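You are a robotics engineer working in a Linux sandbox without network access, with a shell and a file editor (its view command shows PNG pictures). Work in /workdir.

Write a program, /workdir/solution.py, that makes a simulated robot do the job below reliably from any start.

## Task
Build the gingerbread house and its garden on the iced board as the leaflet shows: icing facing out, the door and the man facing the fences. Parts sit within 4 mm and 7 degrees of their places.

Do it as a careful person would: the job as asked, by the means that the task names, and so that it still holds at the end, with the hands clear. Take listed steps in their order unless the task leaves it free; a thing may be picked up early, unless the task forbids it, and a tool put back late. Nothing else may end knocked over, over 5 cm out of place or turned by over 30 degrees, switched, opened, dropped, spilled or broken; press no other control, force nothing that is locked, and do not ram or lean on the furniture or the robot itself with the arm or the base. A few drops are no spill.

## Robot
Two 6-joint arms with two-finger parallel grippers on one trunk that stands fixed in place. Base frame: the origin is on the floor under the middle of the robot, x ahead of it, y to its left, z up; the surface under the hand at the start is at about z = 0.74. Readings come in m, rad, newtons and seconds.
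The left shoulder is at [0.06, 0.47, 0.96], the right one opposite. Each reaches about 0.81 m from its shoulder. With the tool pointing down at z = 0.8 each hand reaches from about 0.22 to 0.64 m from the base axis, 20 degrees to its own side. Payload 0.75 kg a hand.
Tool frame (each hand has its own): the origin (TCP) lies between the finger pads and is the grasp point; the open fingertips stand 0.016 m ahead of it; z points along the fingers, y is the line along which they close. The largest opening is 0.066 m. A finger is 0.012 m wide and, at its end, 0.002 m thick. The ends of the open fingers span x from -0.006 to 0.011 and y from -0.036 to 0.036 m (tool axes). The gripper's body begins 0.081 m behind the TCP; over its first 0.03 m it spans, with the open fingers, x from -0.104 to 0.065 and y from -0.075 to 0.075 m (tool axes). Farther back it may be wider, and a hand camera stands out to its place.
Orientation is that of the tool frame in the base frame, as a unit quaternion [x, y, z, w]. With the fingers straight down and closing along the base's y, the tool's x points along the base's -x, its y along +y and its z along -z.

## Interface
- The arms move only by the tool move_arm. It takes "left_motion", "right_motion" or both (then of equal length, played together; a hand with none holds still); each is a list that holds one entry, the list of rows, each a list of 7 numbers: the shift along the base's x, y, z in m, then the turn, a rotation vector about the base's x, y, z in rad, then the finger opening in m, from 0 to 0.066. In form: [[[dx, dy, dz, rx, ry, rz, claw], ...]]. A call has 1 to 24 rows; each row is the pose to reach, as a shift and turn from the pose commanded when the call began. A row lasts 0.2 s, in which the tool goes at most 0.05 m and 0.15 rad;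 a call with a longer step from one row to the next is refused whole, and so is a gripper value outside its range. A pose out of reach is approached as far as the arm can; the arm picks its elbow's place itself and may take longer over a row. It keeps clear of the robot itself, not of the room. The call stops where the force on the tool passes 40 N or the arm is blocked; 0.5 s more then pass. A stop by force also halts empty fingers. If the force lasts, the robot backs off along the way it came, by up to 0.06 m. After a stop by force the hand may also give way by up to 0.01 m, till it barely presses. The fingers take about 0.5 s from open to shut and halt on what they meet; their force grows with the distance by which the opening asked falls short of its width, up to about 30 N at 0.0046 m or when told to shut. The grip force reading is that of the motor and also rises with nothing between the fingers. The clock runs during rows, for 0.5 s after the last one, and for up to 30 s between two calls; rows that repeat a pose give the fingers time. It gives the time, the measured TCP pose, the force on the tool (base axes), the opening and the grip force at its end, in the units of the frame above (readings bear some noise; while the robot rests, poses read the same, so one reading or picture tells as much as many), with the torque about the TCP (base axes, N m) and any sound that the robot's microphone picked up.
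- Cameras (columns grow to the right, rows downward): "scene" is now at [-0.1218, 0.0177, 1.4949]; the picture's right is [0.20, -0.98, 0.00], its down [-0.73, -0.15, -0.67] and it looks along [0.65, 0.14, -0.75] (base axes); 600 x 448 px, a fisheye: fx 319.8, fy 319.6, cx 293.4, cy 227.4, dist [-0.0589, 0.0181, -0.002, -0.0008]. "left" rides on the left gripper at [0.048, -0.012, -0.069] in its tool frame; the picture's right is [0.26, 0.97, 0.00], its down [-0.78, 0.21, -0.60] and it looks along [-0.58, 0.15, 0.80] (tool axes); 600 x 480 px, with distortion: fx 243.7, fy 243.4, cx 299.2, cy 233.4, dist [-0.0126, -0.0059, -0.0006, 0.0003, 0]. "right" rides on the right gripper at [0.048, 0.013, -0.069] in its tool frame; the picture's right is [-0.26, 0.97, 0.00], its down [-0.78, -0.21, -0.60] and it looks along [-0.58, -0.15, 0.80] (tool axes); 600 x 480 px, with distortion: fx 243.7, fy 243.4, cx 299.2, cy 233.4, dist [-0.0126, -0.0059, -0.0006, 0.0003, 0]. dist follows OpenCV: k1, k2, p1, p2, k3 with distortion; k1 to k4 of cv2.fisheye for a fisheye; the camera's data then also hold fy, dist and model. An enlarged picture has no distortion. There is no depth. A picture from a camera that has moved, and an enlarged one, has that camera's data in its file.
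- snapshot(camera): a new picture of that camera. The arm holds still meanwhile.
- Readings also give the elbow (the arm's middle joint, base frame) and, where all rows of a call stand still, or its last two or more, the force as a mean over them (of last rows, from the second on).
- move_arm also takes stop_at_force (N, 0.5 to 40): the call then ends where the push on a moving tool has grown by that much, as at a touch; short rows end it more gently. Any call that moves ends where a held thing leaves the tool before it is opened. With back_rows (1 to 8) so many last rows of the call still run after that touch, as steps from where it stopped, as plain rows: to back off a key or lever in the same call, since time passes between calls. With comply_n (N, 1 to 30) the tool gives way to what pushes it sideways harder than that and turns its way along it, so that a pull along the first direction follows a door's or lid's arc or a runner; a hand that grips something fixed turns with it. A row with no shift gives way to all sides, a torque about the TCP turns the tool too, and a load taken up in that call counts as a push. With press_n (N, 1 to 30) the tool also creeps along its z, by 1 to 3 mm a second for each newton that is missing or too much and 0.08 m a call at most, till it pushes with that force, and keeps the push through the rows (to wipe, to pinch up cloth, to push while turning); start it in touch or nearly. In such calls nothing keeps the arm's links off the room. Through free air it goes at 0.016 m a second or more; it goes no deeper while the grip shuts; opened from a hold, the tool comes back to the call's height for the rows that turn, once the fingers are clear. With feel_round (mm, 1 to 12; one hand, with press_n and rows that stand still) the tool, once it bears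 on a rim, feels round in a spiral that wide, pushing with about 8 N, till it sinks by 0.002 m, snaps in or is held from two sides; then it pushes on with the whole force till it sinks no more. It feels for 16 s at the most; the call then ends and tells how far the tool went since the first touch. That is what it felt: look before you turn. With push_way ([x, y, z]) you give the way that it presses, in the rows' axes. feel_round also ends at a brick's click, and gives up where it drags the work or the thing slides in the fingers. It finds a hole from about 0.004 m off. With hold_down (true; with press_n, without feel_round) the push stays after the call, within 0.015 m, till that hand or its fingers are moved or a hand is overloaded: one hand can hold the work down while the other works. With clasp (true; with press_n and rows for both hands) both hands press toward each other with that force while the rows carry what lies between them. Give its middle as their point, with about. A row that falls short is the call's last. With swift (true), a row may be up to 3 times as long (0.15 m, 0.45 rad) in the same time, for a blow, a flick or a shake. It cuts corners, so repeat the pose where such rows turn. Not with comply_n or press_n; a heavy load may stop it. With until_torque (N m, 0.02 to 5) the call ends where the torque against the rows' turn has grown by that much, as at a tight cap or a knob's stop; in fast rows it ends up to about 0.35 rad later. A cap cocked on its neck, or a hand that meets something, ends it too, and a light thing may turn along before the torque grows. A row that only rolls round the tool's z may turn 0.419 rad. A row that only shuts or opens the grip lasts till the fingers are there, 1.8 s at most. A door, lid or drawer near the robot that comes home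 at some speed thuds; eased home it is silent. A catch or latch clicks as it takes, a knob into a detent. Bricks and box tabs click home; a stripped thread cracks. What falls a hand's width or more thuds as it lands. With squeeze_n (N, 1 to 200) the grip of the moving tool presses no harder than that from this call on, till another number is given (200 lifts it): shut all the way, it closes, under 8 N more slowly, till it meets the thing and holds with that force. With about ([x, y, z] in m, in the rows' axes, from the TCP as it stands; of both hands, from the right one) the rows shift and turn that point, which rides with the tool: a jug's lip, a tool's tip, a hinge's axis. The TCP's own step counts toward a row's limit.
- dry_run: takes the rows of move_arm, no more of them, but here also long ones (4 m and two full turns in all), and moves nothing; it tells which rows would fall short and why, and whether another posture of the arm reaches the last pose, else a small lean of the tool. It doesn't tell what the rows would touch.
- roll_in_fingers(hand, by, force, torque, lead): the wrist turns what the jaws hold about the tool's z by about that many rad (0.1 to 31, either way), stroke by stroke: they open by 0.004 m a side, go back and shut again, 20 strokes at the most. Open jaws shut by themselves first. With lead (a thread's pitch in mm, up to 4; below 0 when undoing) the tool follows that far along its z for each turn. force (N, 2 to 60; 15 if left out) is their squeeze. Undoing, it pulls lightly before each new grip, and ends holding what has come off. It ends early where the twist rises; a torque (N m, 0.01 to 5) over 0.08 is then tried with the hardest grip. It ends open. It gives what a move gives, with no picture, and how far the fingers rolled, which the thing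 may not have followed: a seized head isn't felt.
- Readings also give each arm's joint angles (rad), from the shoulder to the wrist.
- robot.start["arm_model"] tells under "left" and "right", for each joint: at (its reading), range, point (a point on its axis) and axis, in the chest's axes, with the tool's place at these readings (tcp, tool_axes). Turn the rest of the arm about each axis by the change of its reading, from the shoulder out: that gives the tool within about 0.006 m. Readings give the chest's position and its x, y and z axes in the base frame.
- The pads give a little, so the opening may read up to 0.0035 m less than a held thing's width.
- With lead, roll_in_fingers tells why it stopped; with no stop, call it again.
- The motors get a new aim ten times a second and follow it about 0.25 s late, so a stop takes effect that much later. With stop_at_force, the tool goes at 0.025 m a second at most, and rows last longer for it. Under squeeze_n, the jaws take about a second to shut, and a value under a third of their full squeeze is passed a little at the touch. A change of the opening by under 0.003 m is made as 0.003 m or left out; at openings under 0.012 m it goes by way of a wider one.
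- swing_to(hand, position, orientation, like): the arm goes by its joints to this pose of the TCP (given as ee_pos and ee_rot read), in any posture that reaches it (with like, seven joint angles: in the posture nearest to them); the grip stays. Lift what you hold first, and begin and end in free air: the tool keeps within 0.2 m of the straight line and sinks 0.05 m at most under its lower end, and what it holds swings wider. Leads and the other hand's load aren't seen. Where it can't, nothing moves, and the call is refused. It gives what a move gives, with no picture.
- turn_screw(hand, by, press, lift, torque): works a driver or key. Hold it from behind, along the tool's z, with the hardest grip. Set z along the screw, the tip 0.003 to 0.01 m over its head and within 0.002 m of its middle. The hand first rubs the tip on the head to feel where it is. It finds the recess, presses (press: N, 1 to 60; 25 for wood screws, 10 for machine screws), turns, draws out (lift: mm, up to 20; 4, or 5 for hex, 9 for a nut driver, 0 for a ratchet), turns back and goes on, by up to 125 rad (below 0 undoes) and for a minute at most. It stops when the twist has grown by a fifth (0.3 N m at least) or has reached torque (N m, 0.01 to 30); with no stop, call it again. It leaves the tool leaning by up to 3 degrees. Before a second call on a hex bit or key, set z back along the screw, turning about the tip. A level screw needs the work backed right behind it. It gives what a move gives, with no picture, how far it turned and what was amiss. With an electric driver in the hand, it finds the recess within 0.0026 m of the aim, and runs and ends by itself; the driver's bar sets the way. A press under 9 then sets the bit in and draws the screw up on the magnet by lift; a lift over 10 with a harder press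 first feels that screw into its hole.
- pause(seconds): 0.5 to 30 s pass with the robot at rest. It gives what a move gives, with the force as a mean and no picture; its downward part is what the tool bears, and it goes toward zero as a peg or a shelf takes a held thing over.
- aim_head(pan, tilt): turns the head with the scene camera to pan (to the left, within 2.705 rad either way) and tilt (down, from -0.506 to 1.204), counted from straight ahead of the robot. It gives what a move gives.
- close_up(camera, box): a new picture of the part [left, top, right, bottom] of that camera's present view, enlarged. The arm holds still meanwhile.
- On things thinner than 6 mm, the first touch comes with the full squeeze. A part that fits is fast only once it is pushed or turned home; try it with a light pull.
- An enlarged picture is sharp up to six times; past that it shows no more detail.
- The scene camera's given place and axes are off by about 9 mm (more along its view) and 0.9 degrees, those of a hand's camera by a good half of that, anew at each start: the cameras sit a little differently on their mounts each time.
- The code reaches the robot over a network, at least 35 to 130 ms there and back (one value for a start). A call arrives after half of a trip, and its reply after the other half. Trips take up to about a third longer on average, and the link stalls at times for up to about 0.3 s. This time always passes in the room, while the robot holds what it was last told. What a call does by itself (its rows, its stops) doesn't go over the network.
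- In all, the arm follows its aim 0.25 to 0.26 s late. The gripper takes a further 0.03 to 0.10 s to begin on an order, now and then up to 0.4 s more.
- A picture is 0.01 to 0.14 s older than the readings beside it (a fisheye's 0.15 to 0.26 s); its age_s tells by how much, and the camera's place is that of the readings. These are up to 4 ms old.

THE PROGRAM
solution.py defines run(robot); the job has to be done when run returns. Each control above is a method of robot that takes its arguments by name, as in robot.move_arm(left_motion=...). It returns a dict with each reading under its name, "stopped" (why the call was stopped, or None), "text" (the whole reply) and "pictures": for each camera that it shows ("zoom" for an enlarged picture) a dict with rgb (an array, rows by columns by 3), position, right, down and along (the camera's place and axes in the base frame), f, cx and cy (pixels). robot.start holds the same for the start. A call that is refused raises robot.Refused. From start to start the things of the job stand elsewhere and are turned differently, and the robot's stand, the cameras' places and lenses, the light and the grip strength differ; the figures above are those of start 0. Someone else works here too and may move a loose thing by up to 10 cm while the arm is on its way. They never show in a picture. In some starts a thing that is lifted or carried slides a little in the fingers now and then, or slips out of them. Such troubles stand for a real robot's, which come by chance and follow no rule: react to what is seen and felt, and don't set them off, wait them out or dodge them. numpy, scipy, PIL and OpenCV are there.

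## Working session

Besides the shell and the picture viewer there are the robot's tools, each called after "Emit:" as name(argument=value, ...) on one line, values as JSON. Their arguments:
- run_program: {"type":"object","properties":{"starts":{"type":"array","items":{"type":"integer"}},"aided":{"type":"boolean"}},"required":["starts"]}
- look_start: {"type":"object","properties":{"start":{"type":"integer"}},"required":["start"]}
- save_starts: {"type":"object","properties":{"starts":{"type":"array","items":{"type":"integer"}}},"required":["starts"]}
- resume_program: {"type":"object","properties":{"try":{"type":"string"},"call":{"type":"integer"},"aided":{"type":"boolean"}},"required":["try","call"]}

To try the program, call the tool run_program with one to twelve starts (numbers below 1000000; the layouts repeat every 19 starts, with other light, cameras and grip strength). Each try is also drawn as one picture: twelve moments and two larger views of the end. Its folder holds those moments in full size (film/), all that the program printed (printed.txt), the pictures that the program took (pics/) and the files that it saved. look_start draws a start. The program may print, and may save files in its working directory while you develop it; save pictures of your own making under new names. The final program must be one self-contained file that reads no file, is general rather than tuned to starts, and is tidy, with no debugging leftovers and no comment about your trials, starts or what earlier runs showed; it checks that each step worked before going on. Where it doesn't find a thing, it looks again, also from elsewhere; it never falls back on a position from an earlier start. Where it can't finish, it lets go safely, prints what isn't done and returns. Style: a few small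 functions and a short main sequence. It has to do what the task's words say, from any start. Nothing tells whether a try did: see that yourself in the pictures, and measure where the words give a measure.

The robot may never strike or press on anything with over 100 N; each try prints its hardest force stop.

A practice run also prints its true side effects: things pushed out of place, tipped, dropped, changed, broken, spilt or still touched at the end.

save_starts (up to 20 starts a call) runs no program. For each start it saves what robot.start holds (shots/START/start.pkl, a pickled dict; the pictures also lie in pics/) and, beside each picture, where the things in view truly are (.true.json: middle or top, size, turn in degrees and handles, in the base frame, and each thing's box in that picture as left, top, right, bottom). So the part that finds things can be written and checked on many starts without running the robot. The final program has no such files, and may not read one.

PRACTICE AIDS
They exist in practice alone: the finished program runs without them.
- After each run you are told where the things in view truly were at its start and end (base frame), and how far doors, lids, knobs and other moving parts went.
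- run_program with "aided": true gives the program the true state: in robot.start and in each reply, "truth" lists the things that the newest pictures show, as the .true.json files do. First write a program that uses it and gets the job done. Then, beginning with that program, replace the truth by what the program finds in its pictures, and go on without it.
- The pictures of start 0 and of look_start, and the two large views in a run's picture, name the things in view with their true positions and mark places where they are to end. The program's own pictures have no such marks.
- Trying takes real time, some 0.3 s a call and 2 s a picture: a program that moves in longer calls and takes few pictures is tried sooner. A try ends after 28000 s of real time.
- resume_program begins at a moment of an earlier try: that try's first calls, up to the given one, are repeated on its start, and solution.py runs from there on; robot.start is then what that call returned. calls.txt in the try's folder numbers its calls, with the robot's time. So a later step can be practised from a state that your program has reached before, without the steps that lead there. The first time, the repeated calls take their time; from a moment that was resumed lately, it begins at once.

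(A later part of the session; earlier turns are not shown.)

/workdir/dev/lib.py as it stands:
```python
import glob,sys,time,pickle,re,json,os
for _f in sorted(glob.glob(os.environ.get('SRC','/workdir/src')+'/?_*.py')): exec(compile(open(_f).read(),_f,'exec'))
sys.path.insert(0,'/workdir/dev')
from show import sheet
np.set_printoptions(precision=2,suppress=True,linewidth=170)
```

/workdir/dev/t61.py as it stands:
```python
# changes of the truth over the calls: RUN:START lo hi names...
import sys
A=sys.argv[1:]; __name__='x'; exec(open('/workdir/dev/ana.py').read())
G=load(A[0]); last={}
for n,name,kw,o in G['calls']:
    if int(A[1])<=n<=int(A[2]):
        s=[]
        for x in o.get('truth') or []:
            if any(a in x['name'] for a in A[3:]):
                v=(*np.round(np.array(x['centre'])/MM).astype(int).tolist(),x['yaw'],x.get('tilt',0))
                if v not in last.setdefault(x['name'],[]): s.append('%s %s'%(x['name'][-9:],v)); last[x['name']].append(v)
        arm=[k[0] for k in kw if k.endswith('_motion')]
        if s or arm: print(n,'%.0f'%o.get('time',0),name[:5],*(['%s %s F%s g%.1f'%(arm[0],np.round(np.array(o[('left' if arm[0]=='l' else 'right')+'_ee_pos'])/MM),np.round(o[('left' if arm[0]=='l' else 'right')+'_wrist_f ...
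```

Emit:
run_program(starts=[152,153,154,158,160,161,162,164,165,166,167,168], aided=true)

```text
start 152: the program ran to its end; ended at 788 s after 347 calls; force stops 0; side effects: none; picture: runs/019_start152/film.png
truly, at the start (base frame, m): iced board middle [0.498, -0.078, 0.756], turned -90.0 degrees; gingerbread door gable middle [0.552, 0.199, 0.812], turned -85.0 degrees; gingerbread window gable middle [0.623, 0.206, 0.812], turned -85.0 degrees; gingerbread side wall middle [0.413, 0.187, 0.783], turned -85.0 degrees; gingerbread side wall middle [0.483, 0.193, 0.783], turned -85.0 degrees; gingerbread roof middle [0.405, 0.412, 0.754], turned -114.0 degrees; gingerbread roof middle [0.749, 0.36, 0.754], turned 51.0 degrees; biscuit tree middle [0.625, -0.343, 0.793], turned -98.0 degrees; biscuit tree middle [0.613, -0.426, 0.793], turned -98.0 degrees; gingerbread man middle [0.535, -0.372, 0.786], turned -98.0 degrees; wafer fence middle [0.457, -0.319, 0.772], turned -98.0 degrees; wafer fence middle [0.445, -0.402, 0.772], turned -98.0 degrees; red lollipop middle [0.799, -0.422, 0.748], turned 64.0 degrees; yellow lollipop middle [0.498, -0.486, 0.748], turned 122.0 degrees; candy stick middle [0.57, -0.519, 0.758], turned -94.0 degrees; trimmings stand middle [0.535, -0.372, 0.754], turned -98.0 degrees
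truly, at the end (base frame, m): iced board middle [0.498, -0.078, 0.756], turned -90.0 degrees; gingerbread door gable middle [0.486, -0.078, 0.814], turned -90.0 degrees; gingerbread window gable middle [0.58, -0.078, 0.814], turned 90.0 degrees; gingerbread side wall middle [0.535, -0.128, 0.785], turned 0.0 degrees; gingerbread side wall middle [0.533, -0.028, 0.785], turned -180.0 degrees; gingerbread roof middle [0.405, 0.412, 0.754], turned -114.0 degrees; gingerbread roof middle [0.79, 0.289, 0.754], turned 52.0 degrees; biscuit tree middle [0.625, -0.343, 0.793], turned -98.0 degrees; biscuit tree middle [0.613, -0.426, 0.793], turned -98.0 degrees; gingerbread man middle [0.535, -0.372, 0.786], turned -98.0 degrees; wafer fence middle [0.457, -0.319, 0.772], turned -98.0 degrees; wafer fence middle [0.445, -0.402, 0.772], turned -98.0 degrees; yellow lollipop middle [0.498, -0.486, 0.748], turned 122.0 degrees; candy stick middle [0.57, -0.519, 0.758], turned -94.0 degrees
[272] the roof isn't where it should be
[278] no grip gets the roof to its place
[285] no grip gets the roof to its place
[292] no grip gets the roof to its place
[296] no grip gets the roof to its place
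[303] no grip gets the roof to its place
[307] no grip gets the roof to its place
[314] no grip gets the roof to its place
[318] no grip gets the roof to its place
[325] no grip gets the roof to its place
[329] no grip gets the roof to its place
[336] no grip gets the roof to its place
[340] no grip gets the roof to its place
[347] the roof doesn't get to its place
[347] Not done: roof, roof, candy stick, tree, tree, red lollipop, yellow lollipop, man, fence, fence
calls 347 sim 786 s real 2734 s cpu 287 s

start 153: the program ran to its end; ended at 1501 s after 816 calls; force stops 0; side effects: none; picture: runs/019_start153/film.png
truly, at the start (base frame, m): iced board middle [0.462, -0.042, 0.756], turned -90.0 degrees; gingerbread door gable middle [0.51, 0.22, 0.812], turned -94.0 degrees; gingerbread window gable middle [0.58, 0.214, 0.812], turned -94.0 degrees; gingerbread side wall middle [0.371, 0.23, 0.783], turned -94.0 degrees; gingerbread side wall middle [0.441, 0.225, 0.783], turned -94.0 degrees; gingerbread roof middle [0.382, 0.356, 0.754], turned -90.0 degrees; gingerbread roof middle [0.675, 0.342, 0.754], turned 69.0 degrees; biscuit tree middle [0.548, -0.275, 0.793], turned -87.0 degrees; biscuit tree middle [0.553, -0.359, 0.793], turned -87.0 degrees; gingerbread man middle [0.466, -0.322, 0.786], turned -87.0 degrees; wafer fence middle [0.379, -0.284, 0.772], turned -87.0 degrees; wafer fence middle [0.383, -0.368, 0.772], turned -87.0 degrees; red lollipop middle [0.606, -0.315, 0.748], turned 12.0 degrees; yellow lollipop middle [0.57, -0.458, 0.748], turned 170.0 degrees; candy stick middle [0.339, -0.486, 0.758], turned -57.0 degrees; wall stand middle [0.476, 0.222, 0.751], turned -94.0 degrees
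truly, at the end (base frame, m): iced board middle [0.463, -0.042, 0.756], turned -90.0 degrees; gingerbread door gable middle [0.451, -0.042, 0.814], turned -90.0 degrees; gingerbread window gable middle [0.544, -0.042, 0.814], turned 90.0 degrees; gingerbread side wall middle [0.498, -0.093, 0.785], turned 0.0 degrees; gingerbread side wall middle [0.498, 0.009, 0.785], turned -180.0 degrees; gingerbread roof middle [0.498, -0.087, 0.85], turned -90.0 degrees; gingerbread roof middle [0.498, 0.002, 0.85], turned 90.0 degrees; biscuit tree middle [0.523, 0.072, 0.795], turned -90.0 degrees; biscuit tree middle [0.522, -0.157, 0.795], turned -90.0 degrees; gingerbread man middle [0.404, -0.043, 0.788], turned -90.0 degrees; wafer fence middle [0.369, 0.008, 0.774], turned -90.0 degrees; wafer fence middle [0.368, -0.093, 0.774], turned 90.0 degrees; red lollipop middle [0.422, 0.07, 0.791], turned 104.0 degrees; yellow lollipop middle [0.423, -0.153, 0.791], turned 31.0 degrees; candy stick middle [0.499, -0.042, 0.881], turned 90.0 degrees; candy rest middle [0.339, -0.486, 0.748], turned -57.0 degrees
[816] All parts are in their places.
calls 816 sim 1494 s real 5922 s cpu 349 s

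start 154: the program ran to its end; ended at 1291 s after 717 calls; force stops 0; side effects: none; picture: runs/019_start154/film.png
truly, at the start (base frame, m): iced board middle [0.427, -0.148, 0.756], turned -90.0 degrees; gingerbread door gable middle [0.486, 0.11, 0.812], turned -92.0 degrees; gingerbread window gable middle [0.557, 0.108, 0.812], turned -92.0 degrees; gingerbread side wall middle [0.347, 0.114, 0.783], turned -92.0 degrees; gingerbread side wall middle [0.417, 0.112, 0.783], turned -92.0 degrees; gingerbread roof middle [0.352, 0.342, 0.754], turned -90.0 degrees; gingerbread roof middle [0.715, 0.247, 0.754], turned 126.0 degrees; biscuit tree middle [0.517, -0.378, 0.793], turned -90.0 degrees; biscuit tree middle [0.517, -0.462, 0.793], turned -90.0 degrees; gingerbread man middle [0.432, -0.42, 0.786], turned -90.0 degrees; wafer fence middle [0.347, -0.378, 0.772], turned -90.0 degrees; wafer fence middle [0.347, -0.462, 0.772], turned -90.0 degrees; red lollipop middle [0.313, -0.67, 0.748], turned 20.0 degrees; yellow lollipop middle [0.575, -0.637, 0.748], turned -22.0 degrees; candy stick middle [0.366, -0.591, 0.758], turned -91.0 degrees; wall stand middle [0.452, 0.111, 0.751], turned -92.0 degrees
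truly, at the end (base frame, m): iced board middle [0.427, -0.148, 0.756], turned -90.0 degrees; gingerbread door gable middle [0.416, -0.148, 0.814], turned -90.0 degrees; gingerbread window gable middle [0.508, -0.148, 0.814], turned 90.0 degrees; gingerbread side wall middle [0.462, -0.199, 0.785], turned 0.0 degrees; gingerbread side wall middle [0.462, -0.097, 0.785], turned -180.0 degrees; gingerbread roof middle [0.462, -0.103, 0.85], turned 90.0 degrees; gingerbread roof middle [0.463, -0.193, 0.85], turned 90.0 degrees; biscuit tree middle [0.487, -0.034, 0.795], turned -90.0 degrees; biscuit tree middle [0.487, -0.263, 0.795], turned -90.0 degrees; gingerbread man middle [0.369, -0.149, 0.788], turned -90.0 degrees; wafer fence middle [0.333, -0.099, 0.774], turned -90.0 degrees; wafer fence middle [0.333, -0.198, 0.774], turned 90.0 degrees; red lollipop middle [0.387, -0.036, 0.791], turned -118.0 degrees; yellow lollipop middle [0.388, -0.259, 0.791], turned -44.0 degrees; candy stick middle [0.463, -0.148, 0.881], turned 90.0 degrees; candy rest middle [0.366, -0.591, 0.748], turned -91.0 degrees
[717] All parts are in their places.
calls 717 sim 1284 s real 5329 s cpu 303 s

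start 158: the program ran to its end; ended at 1413 s after 792 calls; force stops 0; side effects: none; picture: runs/019_start158/film.png
truly, at the start (base frame, m): iced board middle [0.462, 0.028, 0.756], turned -90.0 degrees; gingerbread door gable middle [0.499, 0.281, 0.812], turned -94.0 degrees; gingerbread window gable middle [0.57, 0.276, 0.812], turned -94.0 degrees; gingerbread side wall middle [0.361, 0.291, 0.783], turned -94.0 degrees; gingerbread side wall middle [0.431, 0.286, 0.783], turned -94.0 degrees; gingerbread roof middle [0.375, 0.443, 0.754], turned -93.0 degrees; gingerbread roof middle [0.721, 0.474, 0.754], turned 91.0 degrees; biscuit tree middle [0.552, -0.202, 0.793], turned -90.0 degrees; biscuit tree middle [0.552, -0.286, 0.793], turned -90.0 degrees; gingerbread man middle [0.467, -0.244, 0.786], turned -90.0 degrees; wafer fence middle [0.382, -0.202, 0.772], turned -90.0 degrees; wafer fence middle [0.382, -0.286, 0.772], turned -90.0 degrees; red lollipop middle [0.544, -0.345, 0.753], turned 165.0 degrees; yellow lollipop middle [0.317, -0.382, 0.748], turned -20.0 degrees; candy stick middle [0.444, -0.404, 0.758], turned -87.0 degrees; wall stand middle [0.466, 0.284, 0.751], turned -94.0 degrees
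truly, at the end (base frame, m): iced board middle [0.463, 0.028, 0.756], turned -90.0 degrees; gingerbread door gable middle [0.45, 0.028, 0.814], turned -90.0 degrees; gingerbread window gable middle [0.544, 0.028, 0.814], turned 90.0 degrees; gingerbread side wall middle [0.498, -0.022, 0.785], turned 0.0 degrees; gingerbread side wall middle [0.498, 0.079, 0.785], turned 180.0 degrees; gingerbread roof middle [0.497, -0.017, 0.85], turned 90.0 degrees; gingerbread roof middle [0.497, 0.073, 0.85], turned 90.0 degrees; biscuit tree middle [0.523, 0.143, 0.795], turned -90.0 degrees; biscuit tree middle [0.523, -0.086, 0.795], turned -90.0 degrees; gingerbread man middle [0.405, 0.029, 0.788], turned -90.0 degrees; wafer fence middle [0.369, 0.079, 0.774], turned 90.0 degrees; wafer fence middle [0.369, -0.021, 0.775], turned 90.0 degrees; red lollipop middle [0.424, 0.141, 0.791], turned -113.0 degrees; yellow lollipop middle [0.422, -0.082, 0.791], turned -153.0 degrees; candy stick middle [0.498, 0.028, 0.881], turned 157.0 degrees
[245] the side wall doesn't go in
[354] the roof goes askew
[792] All parts are in their places.
calls 792 sim 1407 s real 5659 s cpu 350 s

start 160: the program ran to its end; ended at 1298 s after 713 calls; force stops 0; side effects: none; picture: runs/019_start160/film.png
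truly, at the start (base frame, m): iced board middle [0.392, 0.028, 0.756], turned -90.0 degrees; gingerbread door gable middle [0.453, 0.266, 0.812], turned -95.0 degrees; gingerbread window gable middle [0.524, 0.259, 0.812], turned -95.0 degrees; gingerbread side wall middle [0.315, 0.279, 0.783], turned -95.0 degrees; gingerbread side wall middle [0.384, 0.272, 0.783], turned -95.0 degrees; gingerbread roof middle [0.338, 0.443, 0.754], turned -121.0 degrees; gingerbread roof middle [0.5, 0.518, 0.754], turned 13.0 degrees; biscuit tree middle [0.485, -0.212, 0.793], turned -84.0 degrees; biscuit tree middle [0.493, -0.296, 0.793], turned -84.0 degrees; gingerbread man middle [0.404, -0.262, 0.786], turned -84.0 degrees; wafer fence middle [0.315, -0.229, 0.772], turned -84.0 degrees; wafer fence middle [0.324, -0.313, 0.772], turned -84.0 degrees; red lollipop middle [0.525, -0.063, 0.752], turned 28.0 degrees; yellow lollipop middle [0.211, -0.173, 0.748], turned -180.0 degrees; candy stick middle [0.43, -0.418, 0.758], turned -128.0 degrees; wall stand middle [0.419, 0.269, 0.751], turned -95.0 degrees
truly, at the end (base frame, m): iced board middle [0.392, 0.028, 0.756], turned -90.0 degrees; gingerbread door gable middle [0.38, 0.028, 0.814], turned -90.0 degrees; gingerbread window gable middle [0.473, 0.028, 0.814], turned 90.0 degrees; gingerbread side wall middle [0.427, -0.022, 0.785], turned 0.0 degrees; gingerbread side wall middle [0.427, 0.079, 0.785], turned -180.0 degrees; gingerbread roof middle [0.427, -0.017, 0.85], turned -90.0 degrees; gingerbread roof middle [0.428, 0.073, 0.85], turned -90.0 degrees; biscuit tree middle [0.452, 0.143, 0.795], turned -90.0 degrees; biscuit tree middle [0.452, -0.086, 0.795], turned -90.0 degrees; gingerbread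 man middle [0.334, 0.028, 0.788], turned -90.0 degrees; wafer fence middle [0.298, 0.078, 0.774], turned 90.0 degrees; wafer fence middle [0.298, -0.021, 0.774], turned 90.0 degrees; red lollipop middle [0.353, 0.142, 0.791], turned 153.0 degrees; yellow lollipop middle [0.353, -0.083, 0.791], turned -14.0 degrees; candy stick middle [0.428, 0.028, 0.881], turned 90.0 degrees; candy rest middle [0.43, -0.418, 0.748], turned -128.0 degrees
[713] All parts are in their places.
calls 713 sim 1291 s real 5298 s cpu 332 s

start 161: the program ran to its end; ended at 1604 s after 866 calls; force stops 0; side effects: none; picture: runs/019_start161/film.png
truly, at the start (base frame, m): iced board middle [0.533, -0.042, 0.756], turned -90.0 degrees; gingerbread door gable middle [0.579, 0.214, 0.812], turned -100.0 degrees; gingerbread window gable middle [0.649, 0.202, 0.812], turned -100.0 degrees; gingerbread side wall middle [0.442, 0.238, 0.783], turned -100.0 degrees; gingerbread side wall middle [0.511, 0.226, 0.783], turned -100.0 degrees; gingerbread roof middle [0.418, 0.406, 0.754], turned -31.0 degrees; gingerbread roof middle [0.771, 0.365, 0.754], turned -11.0 degrees; biscuit tree middle [0.651, -0.302, 0.793], turned -101.0 degrees; biscuit tree middle [0.635, -0.385, 0.793], turned -101.0 degrees; gingerbread man middle [0.559, -0.328, 0.786], turned -101.0 degrees; wafer fence middle [0.484, -0.27, 0.772], turned -101.0 degrees; wafer fence middle [0.468, -0.353, 0.772], turned -101.0 degrees; red lollipop middle [0.436, -0.396, 0.754], turned 41.0 degrees; yellow lollipop middle [0.483, -0.219, 0.748], turned -86.0 degrees; candy stick middle [0.42, -0.474, 0.758], turned -56.0 degrees; wall stand middle [0.545, 0.22, 0.751], turned -100.0 degrees
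truly, at the end (base frame, m): iced board middle [0.533, -0.042, 0.756], turned -90.0 degrees; gingerbread door gable middle [0.522, -0.043, 0.814], turned -90.0 degrees; gingerbread window gable middle [0.615, -0.042, 0.814], turned 90.0 degrees; gingerbread side wall middle [0.569, -0.093, 0.785], turned 0.0 degrees; gingerbread side wall middle [0.569, 0.008, 0.785], turned 180.0 degrees; gingerbread roof middle [0.569, 0.002, 0.85], turned 90.0 degrees; gingerbread roof middle [0.569, -0.087, 0.85], turned -90.0 degrees; biscuit tree middle [0.594, 0.072, 0.795], turned -90.0 degrees; biscuit tree middle [0.594, -0.157, 0.795], turned -90.0 degrees; gingerbread man middle [0.475, -0.042, 0.788], turned -90.0 degrees; wafer fence middle [0.439, 0.008, 0.774], turned -90.0 degrees; wafer fence middle [0.441, -0.092, 0.774], turned 90.0 degrees; red lollipop middle [0.494, 0.069, 0.791], turned -121.0 degrees; yellow lollipop middle [0.493, -0.153, 0.791], turned -140.0 degrees; candy stick middle [0.571, -0.042, 0.881], turned -90.0 degrees; candy rest middle [0.42, -0.474, 0.748], turned -55.0 degrees
[330] the roof isn't where it should be
[866] All parts are in their places.
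calls 866 sim 1596 s real 6528 s cpu 367 s

start 162: the program ran to its end; ended at 1457 s after 804 calls; force stops 0; side effects: none; picture: runs/019_start162/film.png
truly, at the start (base frame, m): iced board middle [0.462, -0.113, 0.756], turned -90.0 degrees; gingerbread door gable middle [0.51, 0.156, 0.812], turned -96.0 degrees; gingerbread window gable middle [0.58, 0.149, 0.812], turned -96.0 degrees; gingerbread side wall middle [0.371, 0.17, 0.783], turned -96.0 degrees; gingerbread side wall middle [0.441, 0.163, 0.783], turned -96.0 degrees; gingerbread roof middle [0.396, 0.316, 0.754], turned -90.0 degrees; gingerbread roof middle [0.677, 0.358, 0.754], turned -106.0 degrees; biscuit tree middle [0.58, -0.384, 0.793], turned -97.0 degrees; biscuit tree middle [0.57, -0.467, 0.793], turned -97.0 degrees; gingerbread man middle [0.491, -0.415, 0.786], turned -97.0 degrees; wafer fence middle [0.411, -0.364, 0.772], turned -97.0 degrees; wafer fence middle [0.401, -0.447, 0.772], turned -97.0 degrees; red lollipop middle [0.33, -0.262, 0.748], turned 178.0 degrees; yellow lollipop middle [0.491, -0.71, 0.748], turned 20.0 degrees; candy stick middle [0.469, -0.559, 0.758], turned -102.0 degrees; wall stand middle [0.476, 0.16, 0.751], turned -96.0 degrees
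truly, at the end (base frame, m): iced board middle [0.463, -0.113, 0.756], turned -90.0 degrees; gingerbread door gable middle [0.451, -0.113, 0.814], turned -90.0 degrees; gingerbread window gable middle [0.544, -0.113, 0.814], turned 90.0 degrees; gingerbread side wall middle [0.497, -0.164, 0.785], turned 0.0 degrees; gingerbread side wall middle [0.498, -0.061, 0.785], turned 180.0 degrees; gingerbread roof middle [0.498, -0.158, 0.85], turned -90.0 degrees; gingerbread roof middle [0.499, -0.068, 0.85], turned -90.0 degrees; biscuit tree middle [0.523, 0.001, 0.795], turned -90.0 degrees; biscuit tree middle [0.522, -0.228, 0.795], turned -90.0 degrees; gingerbread man middle [0.404, -0.113, 0.788], turned -90.0 degrees; wafer fence middle [0.369, -0.063, 0.774], turned -90.0 degrees; wafer fence middle [0.368, -0.163, 0.774], turned 91.0 degrees; red lollipop middle [0.423, -0.003, 0.791], turned -164.0 degrees; yellow lollipop middle [0.423, -0.225, 0.791], turned -84.0 degrees; candy stick middle [0.498, -0.113, 0.881], turned 90.0 degrees; candy rest middle [0.468, -0.56, 0.748], turned -102.0 degrees
[762] the fence goes askew
[804] All parts are in their places.
calls 804 sim 1450 s real 5979 s cpu 345 s

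start 164: the program ran to its end; ended at 1502 s after 772 calls; force stops 0; side effects: none; picture: runs/019_start164/film.png
truly, at the start (base frame, m): iced board middle [0.392, -0.113, 0.756], turned -90.0 degrees; gingerbread door gable middle [0.448, 0.139, 0.812], turned -88.0 degrees; gingerbread window gable middle [0.519, 0.142, 0.812], turned -88.0 degrees; gingerbread side wall middle [0.309, 0.133, 0.783], turned -88.0 degrees; gingerbread side wall middle [0.379, 0.136, 0.783], turned -88.0 degrees; gingerbread roof middle [0.353, 0.386, 0.754], turned -47.0 degrees; gingerbread roof middle [0.599, 0.341, 0.754], turned -126.0 degrees; biscuit tree middle [0.482, -0.343, 0.793], turned -90.0 degrees; biscuit tree middle [0.482, -0.427, 0.793], turned -90.0 degrees; gingerbread man middle [0.397, -0.385, 0.786], turned -90.0 degrees; wafer fence middle [0.312, -0.343, 0.772], turned -90.0 degrees; wafer fence middle [0.312, -0.427, 0.772], turned -90.0 degrees; red lollipop middle [0.518, -0.167, 0.748], turned -175.0 degrees; yellow lollipop middle [0.519, -0.367, 0.753], turned -137.0 degrees; candy stick middle [0.426, -0.572, 0.758], turned -116.0 degrees; trimmings stand middle [0.397, -0.385, 0.754], turned -90.0 degrees
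truly, at the end (base frame, m): iced board middle [0.392, -0.113, 0.756], turned -90.0 degrees; gingerbread door gable middle [0.38, -0.113, 0.814], turned -90.0 degrees; gingerbread window gable middle [0.473, -0.113, 0.814], turned 90.0 degrees; gingerbread side wall middle [0.427, -0.164, 0.785], turned 0.0 degrees; gingerbread side wall middle [0.427, -0.062, 0.785], turned 180.0 degrees; gingerbread roof middle [0.428, -0.068, 0.85], turned -90.0 degrees; gingerbread roof middle [0.427, -0.158, 0.85], turned 90.0 degrees; biscuit tree middle [0.452, 0.002, 0.795], turned -90.0 degrees; biscuit tree middle [0.452, -0.228, 0.795], turned -90.0 degrees; gingerbread man middle [0.334, -0.113, 0.788], turned -90.0 degrees; wafer fence middle [0.298, -0.063, 0.774], turned -90.0 degrees; wafer fence middle [0.298, -0.163, 0.775], turned 90.0 degrees; red lollipop middle [0.352, -0.001, 0.791], turned -42.0 degrees; yellow lollipop middle [0.35, -0.224, 0.791], turned -44.0 degrees; candy stick middle [0.427, -0.113, 0.881], turned 90.0 degrees; candy rest middle [0.425, -0.573, 0.748], turned -116.0 degrees
[332] the roof isn't where it should be
[772] All parts are in their places.
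calls 772 sim 1495 s real 5788 s cpu 366 s

start 165: the program ran to its end; ended at 1746 s after 942 calls; force stops 0; side effects: gb fence0 broken; picture: runs/019_start165/film.png
truly, at the start (base frame, m): iced board middle [0.427, -0.007, 0.756], turned -90.0 degrees; gingerbread door gable middle [0.47, 0.229, 0.812], turned -91.0 degrees; gingerbread window gable middle [0.541, 0.228, 0.812], turned -91.0 degrees; gingerbread side wall middle [0.331, 0.232, 0.783], turned -91.0 degrees; gingerbread side wall middle [0.401, 0.23, 0.783], turned -91.0 degrees; gingerbread roof middle [0.347, 0.391, 0.754], turned -90.0 degrees; gingerbread roof middle [0.565, 0.474, 0.754], turned 73.0 degrees; biscuit tree middle [0.556, -0.258, 0.793], turned -98.0 degrees; biscuit tree middle [0.545, -0.342, 0.793], turned -98.0 degrees; gingerbread man middle [0.466, -0.289, 0.786], turned -98.0 degrees; wafer fence middle [0.387, -0.236, 0.772], turned -98.0 degrees; wafer fence middle [0.376, -0.319, 0.772], turned -98.0 degrees; red lollipop middle [0.592, -0.409, 0.748], turned 136.0 degrees; yellow lollipop middle [0.595, -0.19, 0.753], turned 145.0 degrees; candy stick middle [0.34, -0.431, 0.758], turned -115.0 degrees; wall stand middle [0.436, 0.23, 0.751], turned -91.0 degrees
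truly, at the end (base frame, m): iced board middle [0.427, -0.007, 0.756], turned -90.0 degrees; gingerbread door gable middle [0.416, -0.007, 0.814], turned -90.0 degrees; gingerbread window gable middle [0.508, -0.007, 0.814], turned 90.0 degrees; gingerbread side wall middle [0.462, -0.058, 0.785], turned 0.0 degrees; gingerbread side wall middle [0.462, 0.044, 0.785], turned 180.0 degrees; gingerbread roof middle [0.462, -0.052, 0.85], turned -90.0 degrees; gingerbread roof middle [0.463, 0.038, 0.85], turned 90.0 degrees; biscuit tree middle [0.488, 0.107, 0.795], turned -90.0 degrees; biscuit tree middle [0.487, -0.122, 0.795], turned -90.0 degrees; gingerbread man middle [0.369, -0.007, 0.788], turned -90.0 degrees; wafer fence middle [0.335, 0.043, 0.774], turned -89.0 degrees; wafer fence middle [0.334, -0.057, 0.774], turned 90.0 degrees; red lollipop middle [0.387, 0.105, 0.791], turned 29.0 degrees; yellow lollipop middle [0.389, -0.119, 0.791], turned -89.0 degrees; candy stick middle [0.462, -0.007, 0.881], turned 90.0 degrees; candy rest middle [0.339, -0.431, 0.748], turned -115.0 degrees
[269] the left arm stopped: stopped in row 8 (left hand): the held thing left the tool; the commanded pose is now the measured one
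[348] the roof goes askew
[395] the left arm stopped: stopped in row 19 (left hand): the held thing left the tool; the commanded pose is now the measured one
[817] the fence isn't where it should be
[827] the fence isn't where it should be
[942] All parts are in their places.
calls 942 sim 1739 s real 7295 s cpu 422 s

start 166: the program ran to its end; ended at 1424 s after 795 calls; force stops 0; side effects: none; picture: runs/019_start166/film.png
truly, at the start (base frame, m): iced board middle [0.462, -0.113, 0.756], turned -90.0 degrees; gingerbread door gable middle [0.515, 0.167, 0.812], turned -80.0 degrees; gingerbread window gable middle [0.585, 0.179, 0.812], turned -80.0 degrees; gingerbread side wall middle [0.378, 0.144, 0.783], turned -80.0 degrees; gingerbread side wall middle [0.447, 0.155, 0.783], turned -80.0 degrees; gingerbread roof middle [0.346, 0.371, 0.754], turned -93.0 degrees; gingerbread roof middle [0.681, 0.364, 0.754], turned -134.0 degrees; biscuit tree middle [0.553, -0.343, 0.793], turned -90.0 degrees; biscuit tree middle [0.553, -0.427, 0.793], turned -90.0 degrees; gingerbread man middle [0.468, -0.385, 0.786], turned -90.0 degrees; wafer fence middle [0.383, -0.343, 0.772], turned -90.0 degrees; wafer fence middle [0.383, -0.427, 0.772], turned -90.0 degrees; red lollipop middle [0.771, -0.345, 0.748], turned 71.0 degrees; yellow lollipop middle [0.646, -0.66, 0.748], turned 21.0 degrees; candy stick middle [0.433, -0.526, 0.758], turned -86.0 degrees; wall stand middle [0.481, 0.161, 0.751], turned -80.0 degrees
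truly, at the end (base frame, m): iced board middle [0.463, -0.113, 0.756], turned -90.0 degrees; gingerbread door gable middle [0.451, -0.113, 0.814], turned -90.0 degrees; gingerbread window gable middle [0.544, -0.113, 0.814], turned 90.0 degrees; gingerbread side wall middle [0.498, -0.164, 0.785], turned 0.0 degrees; gingerbread side wall middle [0.498, -0.062, 0.785], turned 180.0 degrees; gingerbread roof middle [0.499, -0.158, 0.85], turned -90.0 degrees; gingerbread roof middle [0.499, -0.069, 0.85], turned -90.0 degrees; biscuit tree middle [0.523, 0.002, 0.795], turned -90.0 degrees; biscuit tree middle [0.522, -0.228, 0.795], turned -90.0 degrees; gingerbread man middle [0.404, -0.113, 0.788], turned -90.0 degrees; wafer fence middle [0.369, -0.063, 0.774], turned -90.0 degrees; wafer fence middle [0.37, -0.163, 0.774], turned 90.0 degrees; red lollipop middle [0.421, -0.001, 0.791], turned -100.0 degrees; yellow lollipop middle [0.421, -0.226, 0.791], turned -76.0 degrees; candy stick middle [0.498, -0.113, 0.881], turned 90.0 degrees; candy rest middle [0.432, -0.526, 0.748], turned -86.0 degrees
[795] All parts are in their places.
calls 795 sim 1418 s real 5586 s cpu 346 s

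start 167: the program ran to its end; ended at 1497 s after 817 calls; force stops 0; side effects: none; picture: runs/019_start167/film.png
truly, at the start (base frame, m): iced board middle [0.427, -0.078, 0.756], turned -90.0 degrees; gingerbread door gable middle [0.466, 0.172, 0.812], turned -90.0 degrees; gingerbread window gable middle [0.537, 0.172, 0.812], turned -90.0 degrees; gingerbread side wall middle [0.327, 0.172, 0.783], turned -90.0 degrees; gingerbread side wall middle [0.397, 0.172, 0.783], turned -90.0 degrees; gingerbread roof middle [0.347, 0.32, 0.754], turned -90.0 degrees; gingerbread roof middle [0.681, 0.361, 0.754], turned 69.0 degrees; biscuit tree middle [0.59, -0.367, 0.793], turned -105.0 degrees; biscuit tree middle [0.568, -0.448, 0.793], turned -105.0 degrees; gingerbread man middle [0.497, -0.385, 0.786], turned -105.0 degrees; wafer fence middle [0.426, -0.323, 0.772], turned -105.0 degrees; wafer fence middle [0.404, -0.404, 0.772], turned -105.0 degrees; red lollipop middle [0.731, -0.502, 0.748], turned 22.0 degrees; yellow lollipop middle [0.38, -0.685, 0.752], turned 27.0 degrees; candy stick middle [0.433, -0.516, 0.758], turned -100.0 degrees; wall stand middle [0.432, 0.172, 0.751], turned -90.0 degrees
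truly, at the end (base frame, m): iced board middle [0.427, -0.078, 0.756], turned -90.0 degrees; gingerbread door gable middle [0.416, -0.078, 0.814], turned -90.0 degrees; gingerbread window gable middle [0.508, -0.078, 0.814], turned 90.0 degrees; gingerbread side wall middle [0.463, -0.128, 0.785], turned 0.0 degrees; gingerbread side wall middle [0.463, -0.027, 0.785], turned -180.0 degrees; gingerbread roof middle [0.463, -0.123, 0.85], turned -90.0 degrees; gingerbread roof middle [0.463, -0.033, 0.85], turned 90.0 degrees; biscuit tree middle [0.488, 0.037, 0.795], turned -91.0 degrees; biscuit tree middle [0.487, -0.193, 0.795], turned -90.0 degrees; gingerbread man middle [0.369, -0.077, 0.788], turned -90.0 degrees; wafer fence middle [0.333, -0.027, 0.774], turned -90.0 degrees; wafer fence middle [0.334, -0.127, 0.774], turned 90.0 degrees; red lollipop middle [0.386, 0.034, 0.791], turned -150.0 degrees; yellow lollipop middle [0.389, -0.19, 0.791], turned -165.0 degrees; candy stick middle [0.462, -0.078, 0.881], turned 90.0 degrees; candy rest middle [0.43, -0.527, 0.748], turned -112.0 degrees
[449] the right arm stopped: stopped in row 10 (right hand): the held thing left the tool; the commanded pose is now the measured one
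[817] All parts are in their places.
calls 817 sim 1490 s real 6055 s cpu 354 s

start 168: the program ran to its end; ended at 1415 s after 808 calls; force stops 0; side effects: none; picture: runs/019_start168/film.png
truly, at the start (base frame, m): iced board middle [0.392, 0.028, 0.756], turned -90.0 degrees; gingerbread door gable middle [0.444, 0.283, 0.812], turned -96.0 degrees; gingerbread window gable middle [0.515, 0.276, 0.812], turned -96.0 degrees; gingerbread side wall middle [0.306, 0.297, 0.783], turned -96.0 degrees; gingerbread side wall middle [0.376, 0.29, 0.783], turned -96.0 degrees; gingerbread roof middle [0.32, 0.533, 0.754], turned -97.0 degrees; gingerbread roof middle [0.595, 0.447, 0.754], turned 119.0 degrees; biscuit tree middle [0.473, -0.227, 0.793], turned -92.0 degrees; biscuit tree middle [0.471, -0.311, 0.793], turned -92.0 degrees; gingerbread man middle [0.387, -0.266, 0.786], turned -92.0 degrees; wafer fence middle [0.303, -0.222, 0.772], turned -92.0 degrees; wafer fence middle [0.301, -0.306, 0.772], turned -92.0 degrees; red lollipop middle [0.588, -0.157, 0.748], turned 156.0 degrees; yellow lollipop middle [0.704, -0.34, 0.748], turned 65.0 degrees; candy stick middle [0.386, -0.415, 0.758], turned -103.0 degrees; wall stand middle [0.41, 0.286, 0.751], turned -96.0 degrees
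truly, at the end (base frame, m): iced board middle [0.392, 0.028, 0.756], turned -90.0 degrees; gingerbread door gable middle [0.379, 0.028, 0.814], turned -90.0 degrees; gingerbread window gable middle [0.473, 0.028, 0.814], turned 90.0 degrees; gingerbread side wall middle [0.426, -0.023, 0.785], turned -1.0 degrees; gingerbread side wall middle [0.426, 0.079, 0.785], turned 179.0 degrees; gingerbread roof middle [0.427, 0.073, 0.85], turned -90.0 degrees; gingerbread roof middle [0.426, -0.017, 0.85], turned 90.0 degrees; biscuit tree middle [0.452, 0.143, 0.795], turned -90.0 degrees; biscuit tree middle [0.452, -0.086, 0.795], turned -90.0 degrees; gingerbread man middle [0.334, 0.028, 0.788], turned -91.0 degrees; wafer fence middle [0.298, 0.079, 0.774], turned 90.0 degrees; wafer fence middle [0.298, -0.021, 0.774], turned 90.0 degrees; red lollipop middle [0.353, 0.141, 0.791], turned -72.0 degrees; yellow lollipop middle [0.352, -0.084, 0.791], turned -42.0 degrees; candy stick middle [0.427, 0.028, 0.881], turned -90.0 degrees; candy rest middle [0.386, -0.414, 0.748], turned -103.0 degrees
[289] the roof goes askew
[549] the tree goes askew
[734] the fence doesn't go in
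[808] All parts are in their places.
calls 808 sim 1409 s real 5871 s cpu 342 s
```

```bash
cd /workdir; timeout 200 python dev/ana.py 19:165 ls | grep '#' | cut -c1-100 | tail -22 | tr '\n' ';'; timeout 100 python dev/t61.py 19:165 770 860 fence trimm | cut -c1-200
```

```text
#615 pick_up right yellow lollipop;#630 hand_over right yellow lollipop;#647 put_down left yellow lollipop;#684 pick_up right man;#694 put_down right man;#715 pick_up right fence;#727 put_down right fence;#731 hand_over right fence;#750 hand_over left fence;#767 put_down right fence;#772 hand_over right fence;#792 hand_over left fence;#810 hand_over right fence;#817 !! the fence isn't where it should be;#820 hand_over right fence;#827 !! the fence isn't where it should be;#830 hand_over right fence;#847 hand_over left fence;#864 put_down right fence;#887 pick_up right fence;#900 put_down right fence;#942 !! All parts are in their places.;770 1443 move_ r [330.  62. 828.] F[-2. -3. -0.] g5.9 fer fence (334, 42, 813, -90.0, 3); fer fence (376, -319, 772, -98.0, 0)
772 0 close fer fence (334, 42, 812, -90.0, 3)
773 1448 move_ r [ 301.    5. 1036.] F[3. 6. 2.] g5.9 fer fence (305, -13, 1017, -90.0, 13)
774 1453 move_ r [214.  17. 952.] F[0. 0. 2.] g5.9 fer fence (205, 19, 962, -160.0, 59)
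775 1457 move_ r [310. -10. 912.] F[1. 1. 2.] g5.9 fer fence (336, 0, 929, 16.0, 82)
776 0 close fer fence (337, -1, 929, 16.0, 82)
777 0 close fer fence (337, -1, 928, 16.0, 82)
778 1464 move_ l [ 394.  285. 1026.] F[0. 1. 2.] g16.8 fer fence (337, -1, 927, 16.0, 82)
779 1467 move_ l [355.  68. 947.] F[ 0. -0.  2.] g16.8 
782 1472 move_ l [354.  34. 939.] F[-2.  2.  1.] g16.8 fer fence (337, -2, 926, 16.0, 82)
784 1475 move_ l [354.   9. 937.] F[-2.  2.  1.] g16.8 
785 1477 move_ l [354.   8. 936.] F[-2.  2.  0.] g5.6 fer fence (338, -2, 926, 15.0, 82)
786 1478 move_ r [311. -12. 907.] F[ 0. -1.  0.] g16.8 
787 1480 move_ r [311. -30. 911.] F[ 3.  2. -2.] g16.8 
788 1481 move_ r [314. -71. 914.] F[ 1.  2. -2.] g16.8 ngs stand (466, -289, 754, -98.0, 0)
789 1485 move_ r [ 375. -295. 1007.] F[-0. -0. -2.] g16.8 fer fence (338, -3, 926, 16.0, 82)
790 1488 move_ r [ 220. -620. 1080.] F[ 0.  0. -1.] g16.8 
793 1491 move_ l [351.   7. 943.] F[ 2. -2. -3.] g5.9 fer fence (336, -2, 931, 15.0, 83)
795 0 close fer fence (335, -2, 931, 15.0, 83)
796 1495 move_ r [ 378. -292. 1008.] F[0. 0. 2.] g16.8 
797 1498 move_ r [317. -72. 919.] F[0. 0. 1.] g16.8 
800 1502 move_ r [313. -36. 918.] F[-2. -2.  1.] g16.8 fer fence (334, -2, 932, 15.0, 83)
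802 1505 move_ r [310. -10. 916.] F[-2. -2.  2.] g16.8 
803 1507 move_ r [310. -10. 915.] F[-3. -3.  2.] g5.0 fer fence (335, -2, 932, 15.0, 83)
804 1508 move_ l [350.   8. 945.] F[ 1. -2. -2.] g17.1 
805 1510 move_ l [350.  27. 948.] F[ 2. -3. -2.] g17.1 fer fence (335, -1, 932, 14.0, 83)
806 1512 move_ l [353.  65. 953.] F[ 2. -3. -3.] g17.1 
807 1515 move_ l [ 395.  292. 1025.] F[ 0. -0. -2.] g17.1 fer fence (335, -1, 933, 14.0, 83)
808 1519 move_ l [ 220.  621. 1079.] F[-0.  0. -3.] g17.1 fer fence (336, -1, 933, 14.0, 83)
811 1523 move_ r [309.  -9. 915.] F[-1. -1.  1.] g5.0 fer fence (335, -2, 931, 11.0, 84)
813 0 close fer fence (336, -2, 931, 11.0, 84)
814 1528 move_ l [ 395.  286. 1022.] F[-1.  1.  2.] g17.1 
815 1531 move_ l [357.  69. 948.] F[ 1. -0.  1.] g17.1 
818 1534 move_ l [356.  70. 946.] F[-1. -0.  2.] g29.1 
819 1538 move_ l [ 393.  303. 1023.] F[ 0. -1. -2.] g29.1 
820 1542 move_ l [ 220.  621. 1081.] F[ 0. -0. -2.] g29.1 fer fence (337, -2, 931, 11.0, 84)
821 1543 move_ r [310. -10. 914.] F[ 2.  2. -3.] g5.0 
823 0 close fer fence (336, -3, 931, 11.0, 84)
824 1548 move_ l [ 395.  285. 1024.] F[1. 1. 1.] g16.2 fer fence (335, -3, 931, 11.0, 84)
825 1552 move_ l [357.  68. 947.] F[ 1. -1.  1.] g16.2 
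828 1554 move_ l [357.  68. 945.] F[0. 0. 1.] g28.0 fer fence (335, -3, 932, 11.0, 84)
829 1558 move_ l [ 393.  301. 1024.] F[ 1. -0. -2.] g28.0 
830 1561 move_ l [ 221.  621. 1080.] F[-0. -1. -2.] g28.0 
831 1563 move_ r [310. -10. 916.] F[-2. -1.  1.] g5.0 fer fence (336, -3, 932, 10.0, 84)
834 1568 move_ l [ 399.  285. 1021.] F[-1. -0.  2.] g18.2 fer fence (337, -2, 932, 10.0, 84)
835 1572 move_ l [358.  67. 949.] F[ 1. -0.  2.] g18.2 
837 1574 move_ l [356.  33. 945.] F[-1.  2.  0.] g18.2 
839 1577 move_ l [356.   8. 942.] F[-2.  3.  2.] g18.2 fer fence (336, -2, 932, 10.0, 84)
840 1579 move_ l [356.   7. 942.] F[-2.  3.  1.] g4.2 fer fence (338, -3, 931, 10.0, 85)
841 1580 move_ r [311. -10. 915.] F[-2. -2.  2.] g17.4 
842 1582 move_ r [312. -29. 917.] F[ 3.  2. -2.] g17.4 
843 1583 move_ r [317. -69. 921.] F[ 1.  1. -2.] g17.4 
844 1587 move_ r [ 377. -298. 1008.] F[ 0. -1. -2.] g17.4 
845 1590 move_ r [ 219. -619. 1081.] F[ 0.  0. -2.] g17.4 
848 1593 move_ l [352.   7. 943.] F[ 3. -2. -2.] g4.2 fer fence (336, -3, 930, 12.0, 84)
851 1598 move_ r [ 374. -280. 1008.] F[ 1. -1.  2.] g17.4 fer fence (336, -3, 931, 12.0, 84)
852 1601 move_ r [318. -71. 919.] F[ 0. -0.  2.] g17.4 
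854 1604 move_ r [313. -36. 916.] F[-2. -2.  1.] g17.4 fer fence (335, -3, 932, 12.0, 84)
856 1607 move_ r [311. -11. 914.] F[-2. -2.  1.] g17.4 
857 1609 move_ r [311.  -9. 914.] F[-2. -2.  0.] g4.2 fer fence (337, -2, 932, 12.0, 84)
858 1610 move_ l [352.   8. 945.] F[ 3. -1. -1.] g17.4 fer fence (338, -1, 932, 11.0, 84)
859 1612 move_ l [353.  28. 947.] F[ 2. -2. -2.] g17.4 
860 1613 move_ l [354.  68. 951.] F[ 3. -2. -3.] g17.4 
```

```bash
cd /workdir && sed -n 1,135p src/b_shapes.py
```

```text
# ---------------------------------------------------------------- the kit (mm; x to the right, y to the back, z up)

WALL, CLOTH, PLATE, ICING = (170, 165, 155), (88, 113, 136), (200, 203, 205), (236, 228, 214)
BISCUIT, WOOD, WAFER, COCOA = (178, 104, 55), (205, 165, 108), (200, 170, 100), (80, 45, 25)
RED, YELLOW, GREEN, BLUE = (180, 36, 42), (215, 168, 30), (45, 130, 48), (45, 95, 180)
PINK, PAPER, DARK, BLACK = (238, 175, 190), (205, 203, 197), (45, 32, 30), (42, 42, 42)
SPINS = turn(2, np.arange(0, 360, 15) * DEG)
LYING = turn(0, -90 * DEG)

# Where a part can be gripped: the point between the pads, the line along which they close, the width there,
# how far the fingertips reach past the point, how much worse this grip is than the best, by how many degrees
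# the hand comes askew (the part squares up with the pads as it is lifted), and the force, which mustn't dent it.
Pinch = namedtuple('Pinch', 'point axis width depth cost skew squeeze', defaults=(0, 5))


class Kind:
    """body: its pieces; icing: pieces that only show; turns: the turns that leave it the same; rests: how a part
    can be laid down. A thing without pinches is steady: it always stands level on the table."""

    def __init__(self, name, body, icing=(), pinches=(), turns=HERE[None], rests=(LYING, HERE)):
        self.name, self.pinches, self.turns, self.steady = name, pinches, turns, not pinches
        self.core, self.look = Solid(body), Solid([*body, *icing])
        self.round = len(turns) >= len(SPINS)
        self.rests = [pose([*-apply(T, self.core.centre)[:2], -apply(T, self.core.corners)[:, 2].min()]) @ T for T in rests]


def socket(x, y, half_x, base, colour, floor, half_y=4, wall=5.5, height=12.4):
    """A slot: four walls that are chamfered inside at the top, and its floor."""
    profile = (0.5, 0), (0.5, height - 2.4), (3, height), (0.5 + wall, height), (0.5 + wall, 0)
    corners = (1, 1), (1, -1), (-1, -1), (-1, 1), (1, 1)
    walls = [[(x + i * (half_x + out), y + j * (half_y + out), base + z) for out, z in profile for i, j in pair]
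             for pair in itertools.pairwise(corners)]
    bottom = box(x - half_x - 0.5, x + half_x + 0.5, y - half_y - 0.5, y + half_y + 0.5, base - 1, base + 0.5)
    return [(points, colour) for points in walls] + [(bottom, floor)]


def sweet(x, y, z, r, colour):
    return lathe(x, y, [(0.8 * r, z), (r, z + 0.2 * r), (0.75 * r, z + 0.42 * r), (0.3 * r, z + 0.56 * r)], 12), colour


def stud(x, z, r, colour):
    """A sweet on a part's front."""
    return sweet(x, z, 4.1, r, colour)[0][:, [0, 2, 1]] * (1, -1, 1), colour


def piping(path, r=1.3, colour=ICING):
    """A line of icing on a part's front."""
    section = (1, 0), (1, 0.5), (0.45, 1.1), (-0.45, 1.1), (-1, 0.5), (-1, 0)
    lines = [(a, b, unit(b - a)[::-1] * (r, -r)) for a, b in itertools.pairwise(np.array(path, float))]
    return [([(p[0] + s * n[0], -4 - h * r, p[1] + s * n[1]) for p in (a, b) for s, h in section], colour)
            for a, b, n in lines]


def by_faces(middle, points):
    """Pinches across a flat part's faces; they are the better, the nearer they lie over its middle."""
    return [Pinch((side * x, 0, z), Y, 8, 7, 0.02 * x + 0.01 * abs(z - middle))
            for x, z in points for side in ((1, -1) if x else (1,))]


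def by_edges(x, z, axis, width, cost):
    return [Pinch((x, 0, z), axis, width, depth, cost + extra) for depth, extra in ((7, 0), (2, 1))]


def iced_board():
    def bevelled(x, y0, y1, z0, z1, bevel):
        return np.vstack([box(-x, x, y0, y1, z0, z1 - bevel), box(bevel - x, x - bevel, y0 + bevel, y1 - bevel, z0, z1)])

    body = [(bevelled(149.8, -111.8, 111.8, 0, 11.8, 1.2), PLATE), (bevelled(46.5, -6.5, 76.5, 11.8, 26.6, 2.5), ICING)]
    body += socket(0, 35, 55, 12, ICING, DARK, 50, 7, 14.5) + socket(0, -58, 14, 12, ICING, DARK)
    for side in 1, -1:
        body += socket(side * 115, 60, 9, 12, ICING, DARK) + socket(side * 50, -94, 28, 12, ICING, DARK)
        body += [(lathe(side * 112, -40, [(13.6, 11.8), (7.9, 30.7)]), GREEN)]
    icing = [(s * ribbon + (0, 0, 5.2), RED) for s in (1, -1) for ribbon in (box(149.9, 150.7, -108, 108, -4, 4), box(-146, 146, 111.9, 112.7, -4, 4))]
    icing += [sweet(x, y, 11.8, 4.1, colour) for x, y, colour in
              ((-6, -78, RED), (5, -86, GREEN), (-5, -95, YELLOW), (5, -104, BLUE), (4, -40, PINK))]
    return Kind('iced board', body, icing)


def stand(name, half_x, half_y, slots, more=()):
    sockets = [piece for kind, x, y in slots for piece in socket(x, y, half_width(kind), 10, WOOD, (110, 80, 50))]
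    return Kind(name, [(box(-half_x, half_x, -half_y, half_y, 0, 10), WOOD), *sockets, *more])


def half_width(kind):
    """Half the width of a flat part's foot."""
    return kind.core.corners[kind.core.corners[:, 2] < MM, 0].max() / MM


def gable(name, icing):
    down, out = unit([1, -1]), unit([1, 1])
    foot = np.array([0, APEX]) + PEG * down
    peg = slab([foot + s * w * down + h * out for w, h in ((6.4, -1), (6.4, 8), (4.8, 11.7)) for s in (1, -1)])
    body = [slab([*both_sides([(55, 0), (55, APEX - 55)]), (0, APEX)]), *mirrored(peg)]
    border = piping([(-50.3, 18.2), (-50.3, 64.4), (0, 113.7), (50.3, 64.4), (50.3, 18.2)])
    pinches = by_faces(75, [(0, 104), (0, 78), (26, 78), (42, 54), (42, 28), (0, 12), (30, 12)])
    pinches += [Pinch((s * (foot[0] + h), 0, foot[1] + h), unit([s, 0, -1]), 13, depth, cost, squeeze=10)
                for s in (1, -1) for h, depth, cost in ((3.5, 7, 15.5), (3.5, 2.5, 15), (5, 2.5, 15.5))]
    return Kind(name, [(points, BISCUIT) for points in body], border + icing, pinches)


def door_gable():
    icing = [(slab([(15.2, 17.6), *arc(0, 48.5, 15.2, 0, 180, 8), (-15.2, 17.6)], -4.6, -3.9), RED)]
    icing += piping([(16.2, 18.2), *arc(0, 48.5, 16.2, 0, 180, 8), (-16.2, 18.2)]) + piping(arc(0, 86.8, 8, n=10), 1.8, GREEN)
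    icing += [stud(x, 29 + 14.1 * k, 3.9, colour) for x in (33, -33) for k, colour in enumerate((YELLOW, GREEN, PINK))]
    return gable('door gable', icing)


def window_gable():
    icing = piping(arc(0, 58.6, 18)) + piping([(-18, 58.6), (18, 58.6)], 1.1) + piping([(0, 40.6), (0, 76.6)], 1.1)
    return gable('window gable', icing + [stud(0, 58.6, 3.6, YELLOW)] + [stud(x, 27, 3.9, BLUE) for x in (-30, -10, 10, 30)])


def side_wall():
    icing = [(box(x - 11, x + 11, -4.3, -3.9, 23, 47), YELLOW) for x in (-19, 19)]
    for x, k in itertools.product((-19, 19), (-1, 0, 1)):
        icing += piping([(x - 11, 35 + 12 * k), (x + 11, 35 + 12 * k)], 1) + piping([(x + 11 * k, 23), (x + 11 * k, 47)], 1)
    pinches = by_faces(45, [(0, 50), (0, 34), (10, 56), (21, 56), (31, 55), (31, 28), (0, 12)])
    pinches += [pinch for x in (0, 25, -25) for pinch in by_edges(x, 31.5, Z, 63, 5 + abs(x) / 8)]
    return Kind('side wall', [(box(-41, 41, -4, 4, 0, 63), BISCUIT)], icing, pinches)


def tree():
    tiers = [(23.9, 18), (11.2, 40.3)], [(18.6, 40.3), (7.5, 60.7)], [(12.7, 60.7), (0.8, 85)]
    body = [(slab(both_sides(outline)), BISCUIT) for outline in ([(9, 0), (9, 18)], *tiers)]
    icing = [(slab(both_sides([(max(x - 1.1, 0.1), min(z, 83)) for x, z in tier]), -4.4, 4.4), GREEN) for tier in tiers]
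    icing += [stud(x, z, 2.3, colour) for x, z, colour in ((-1, 65, RED), (5, 46, PINK), (-7, 29, YELLOW), (11, 24, RED))]
    pinches = by_faces(48, [(0, 64), (0, 47), (0, 28), (10, 25), (0, 10)]) + by_edges(0, 9, X, 18, 3) + by_edges(0, 41, X, 36, 5)
    return Kind('tree', body, icing, pinches)


def man():
    outlines = (both_sides([(14, 0), (14, 8.5), (11, 35)]), arc(0, 58.3, 10.7)[1:],
                both_sides([(21.8, 35), (23, 44.7), (11, 46.8), (4, 48.8)]))
```

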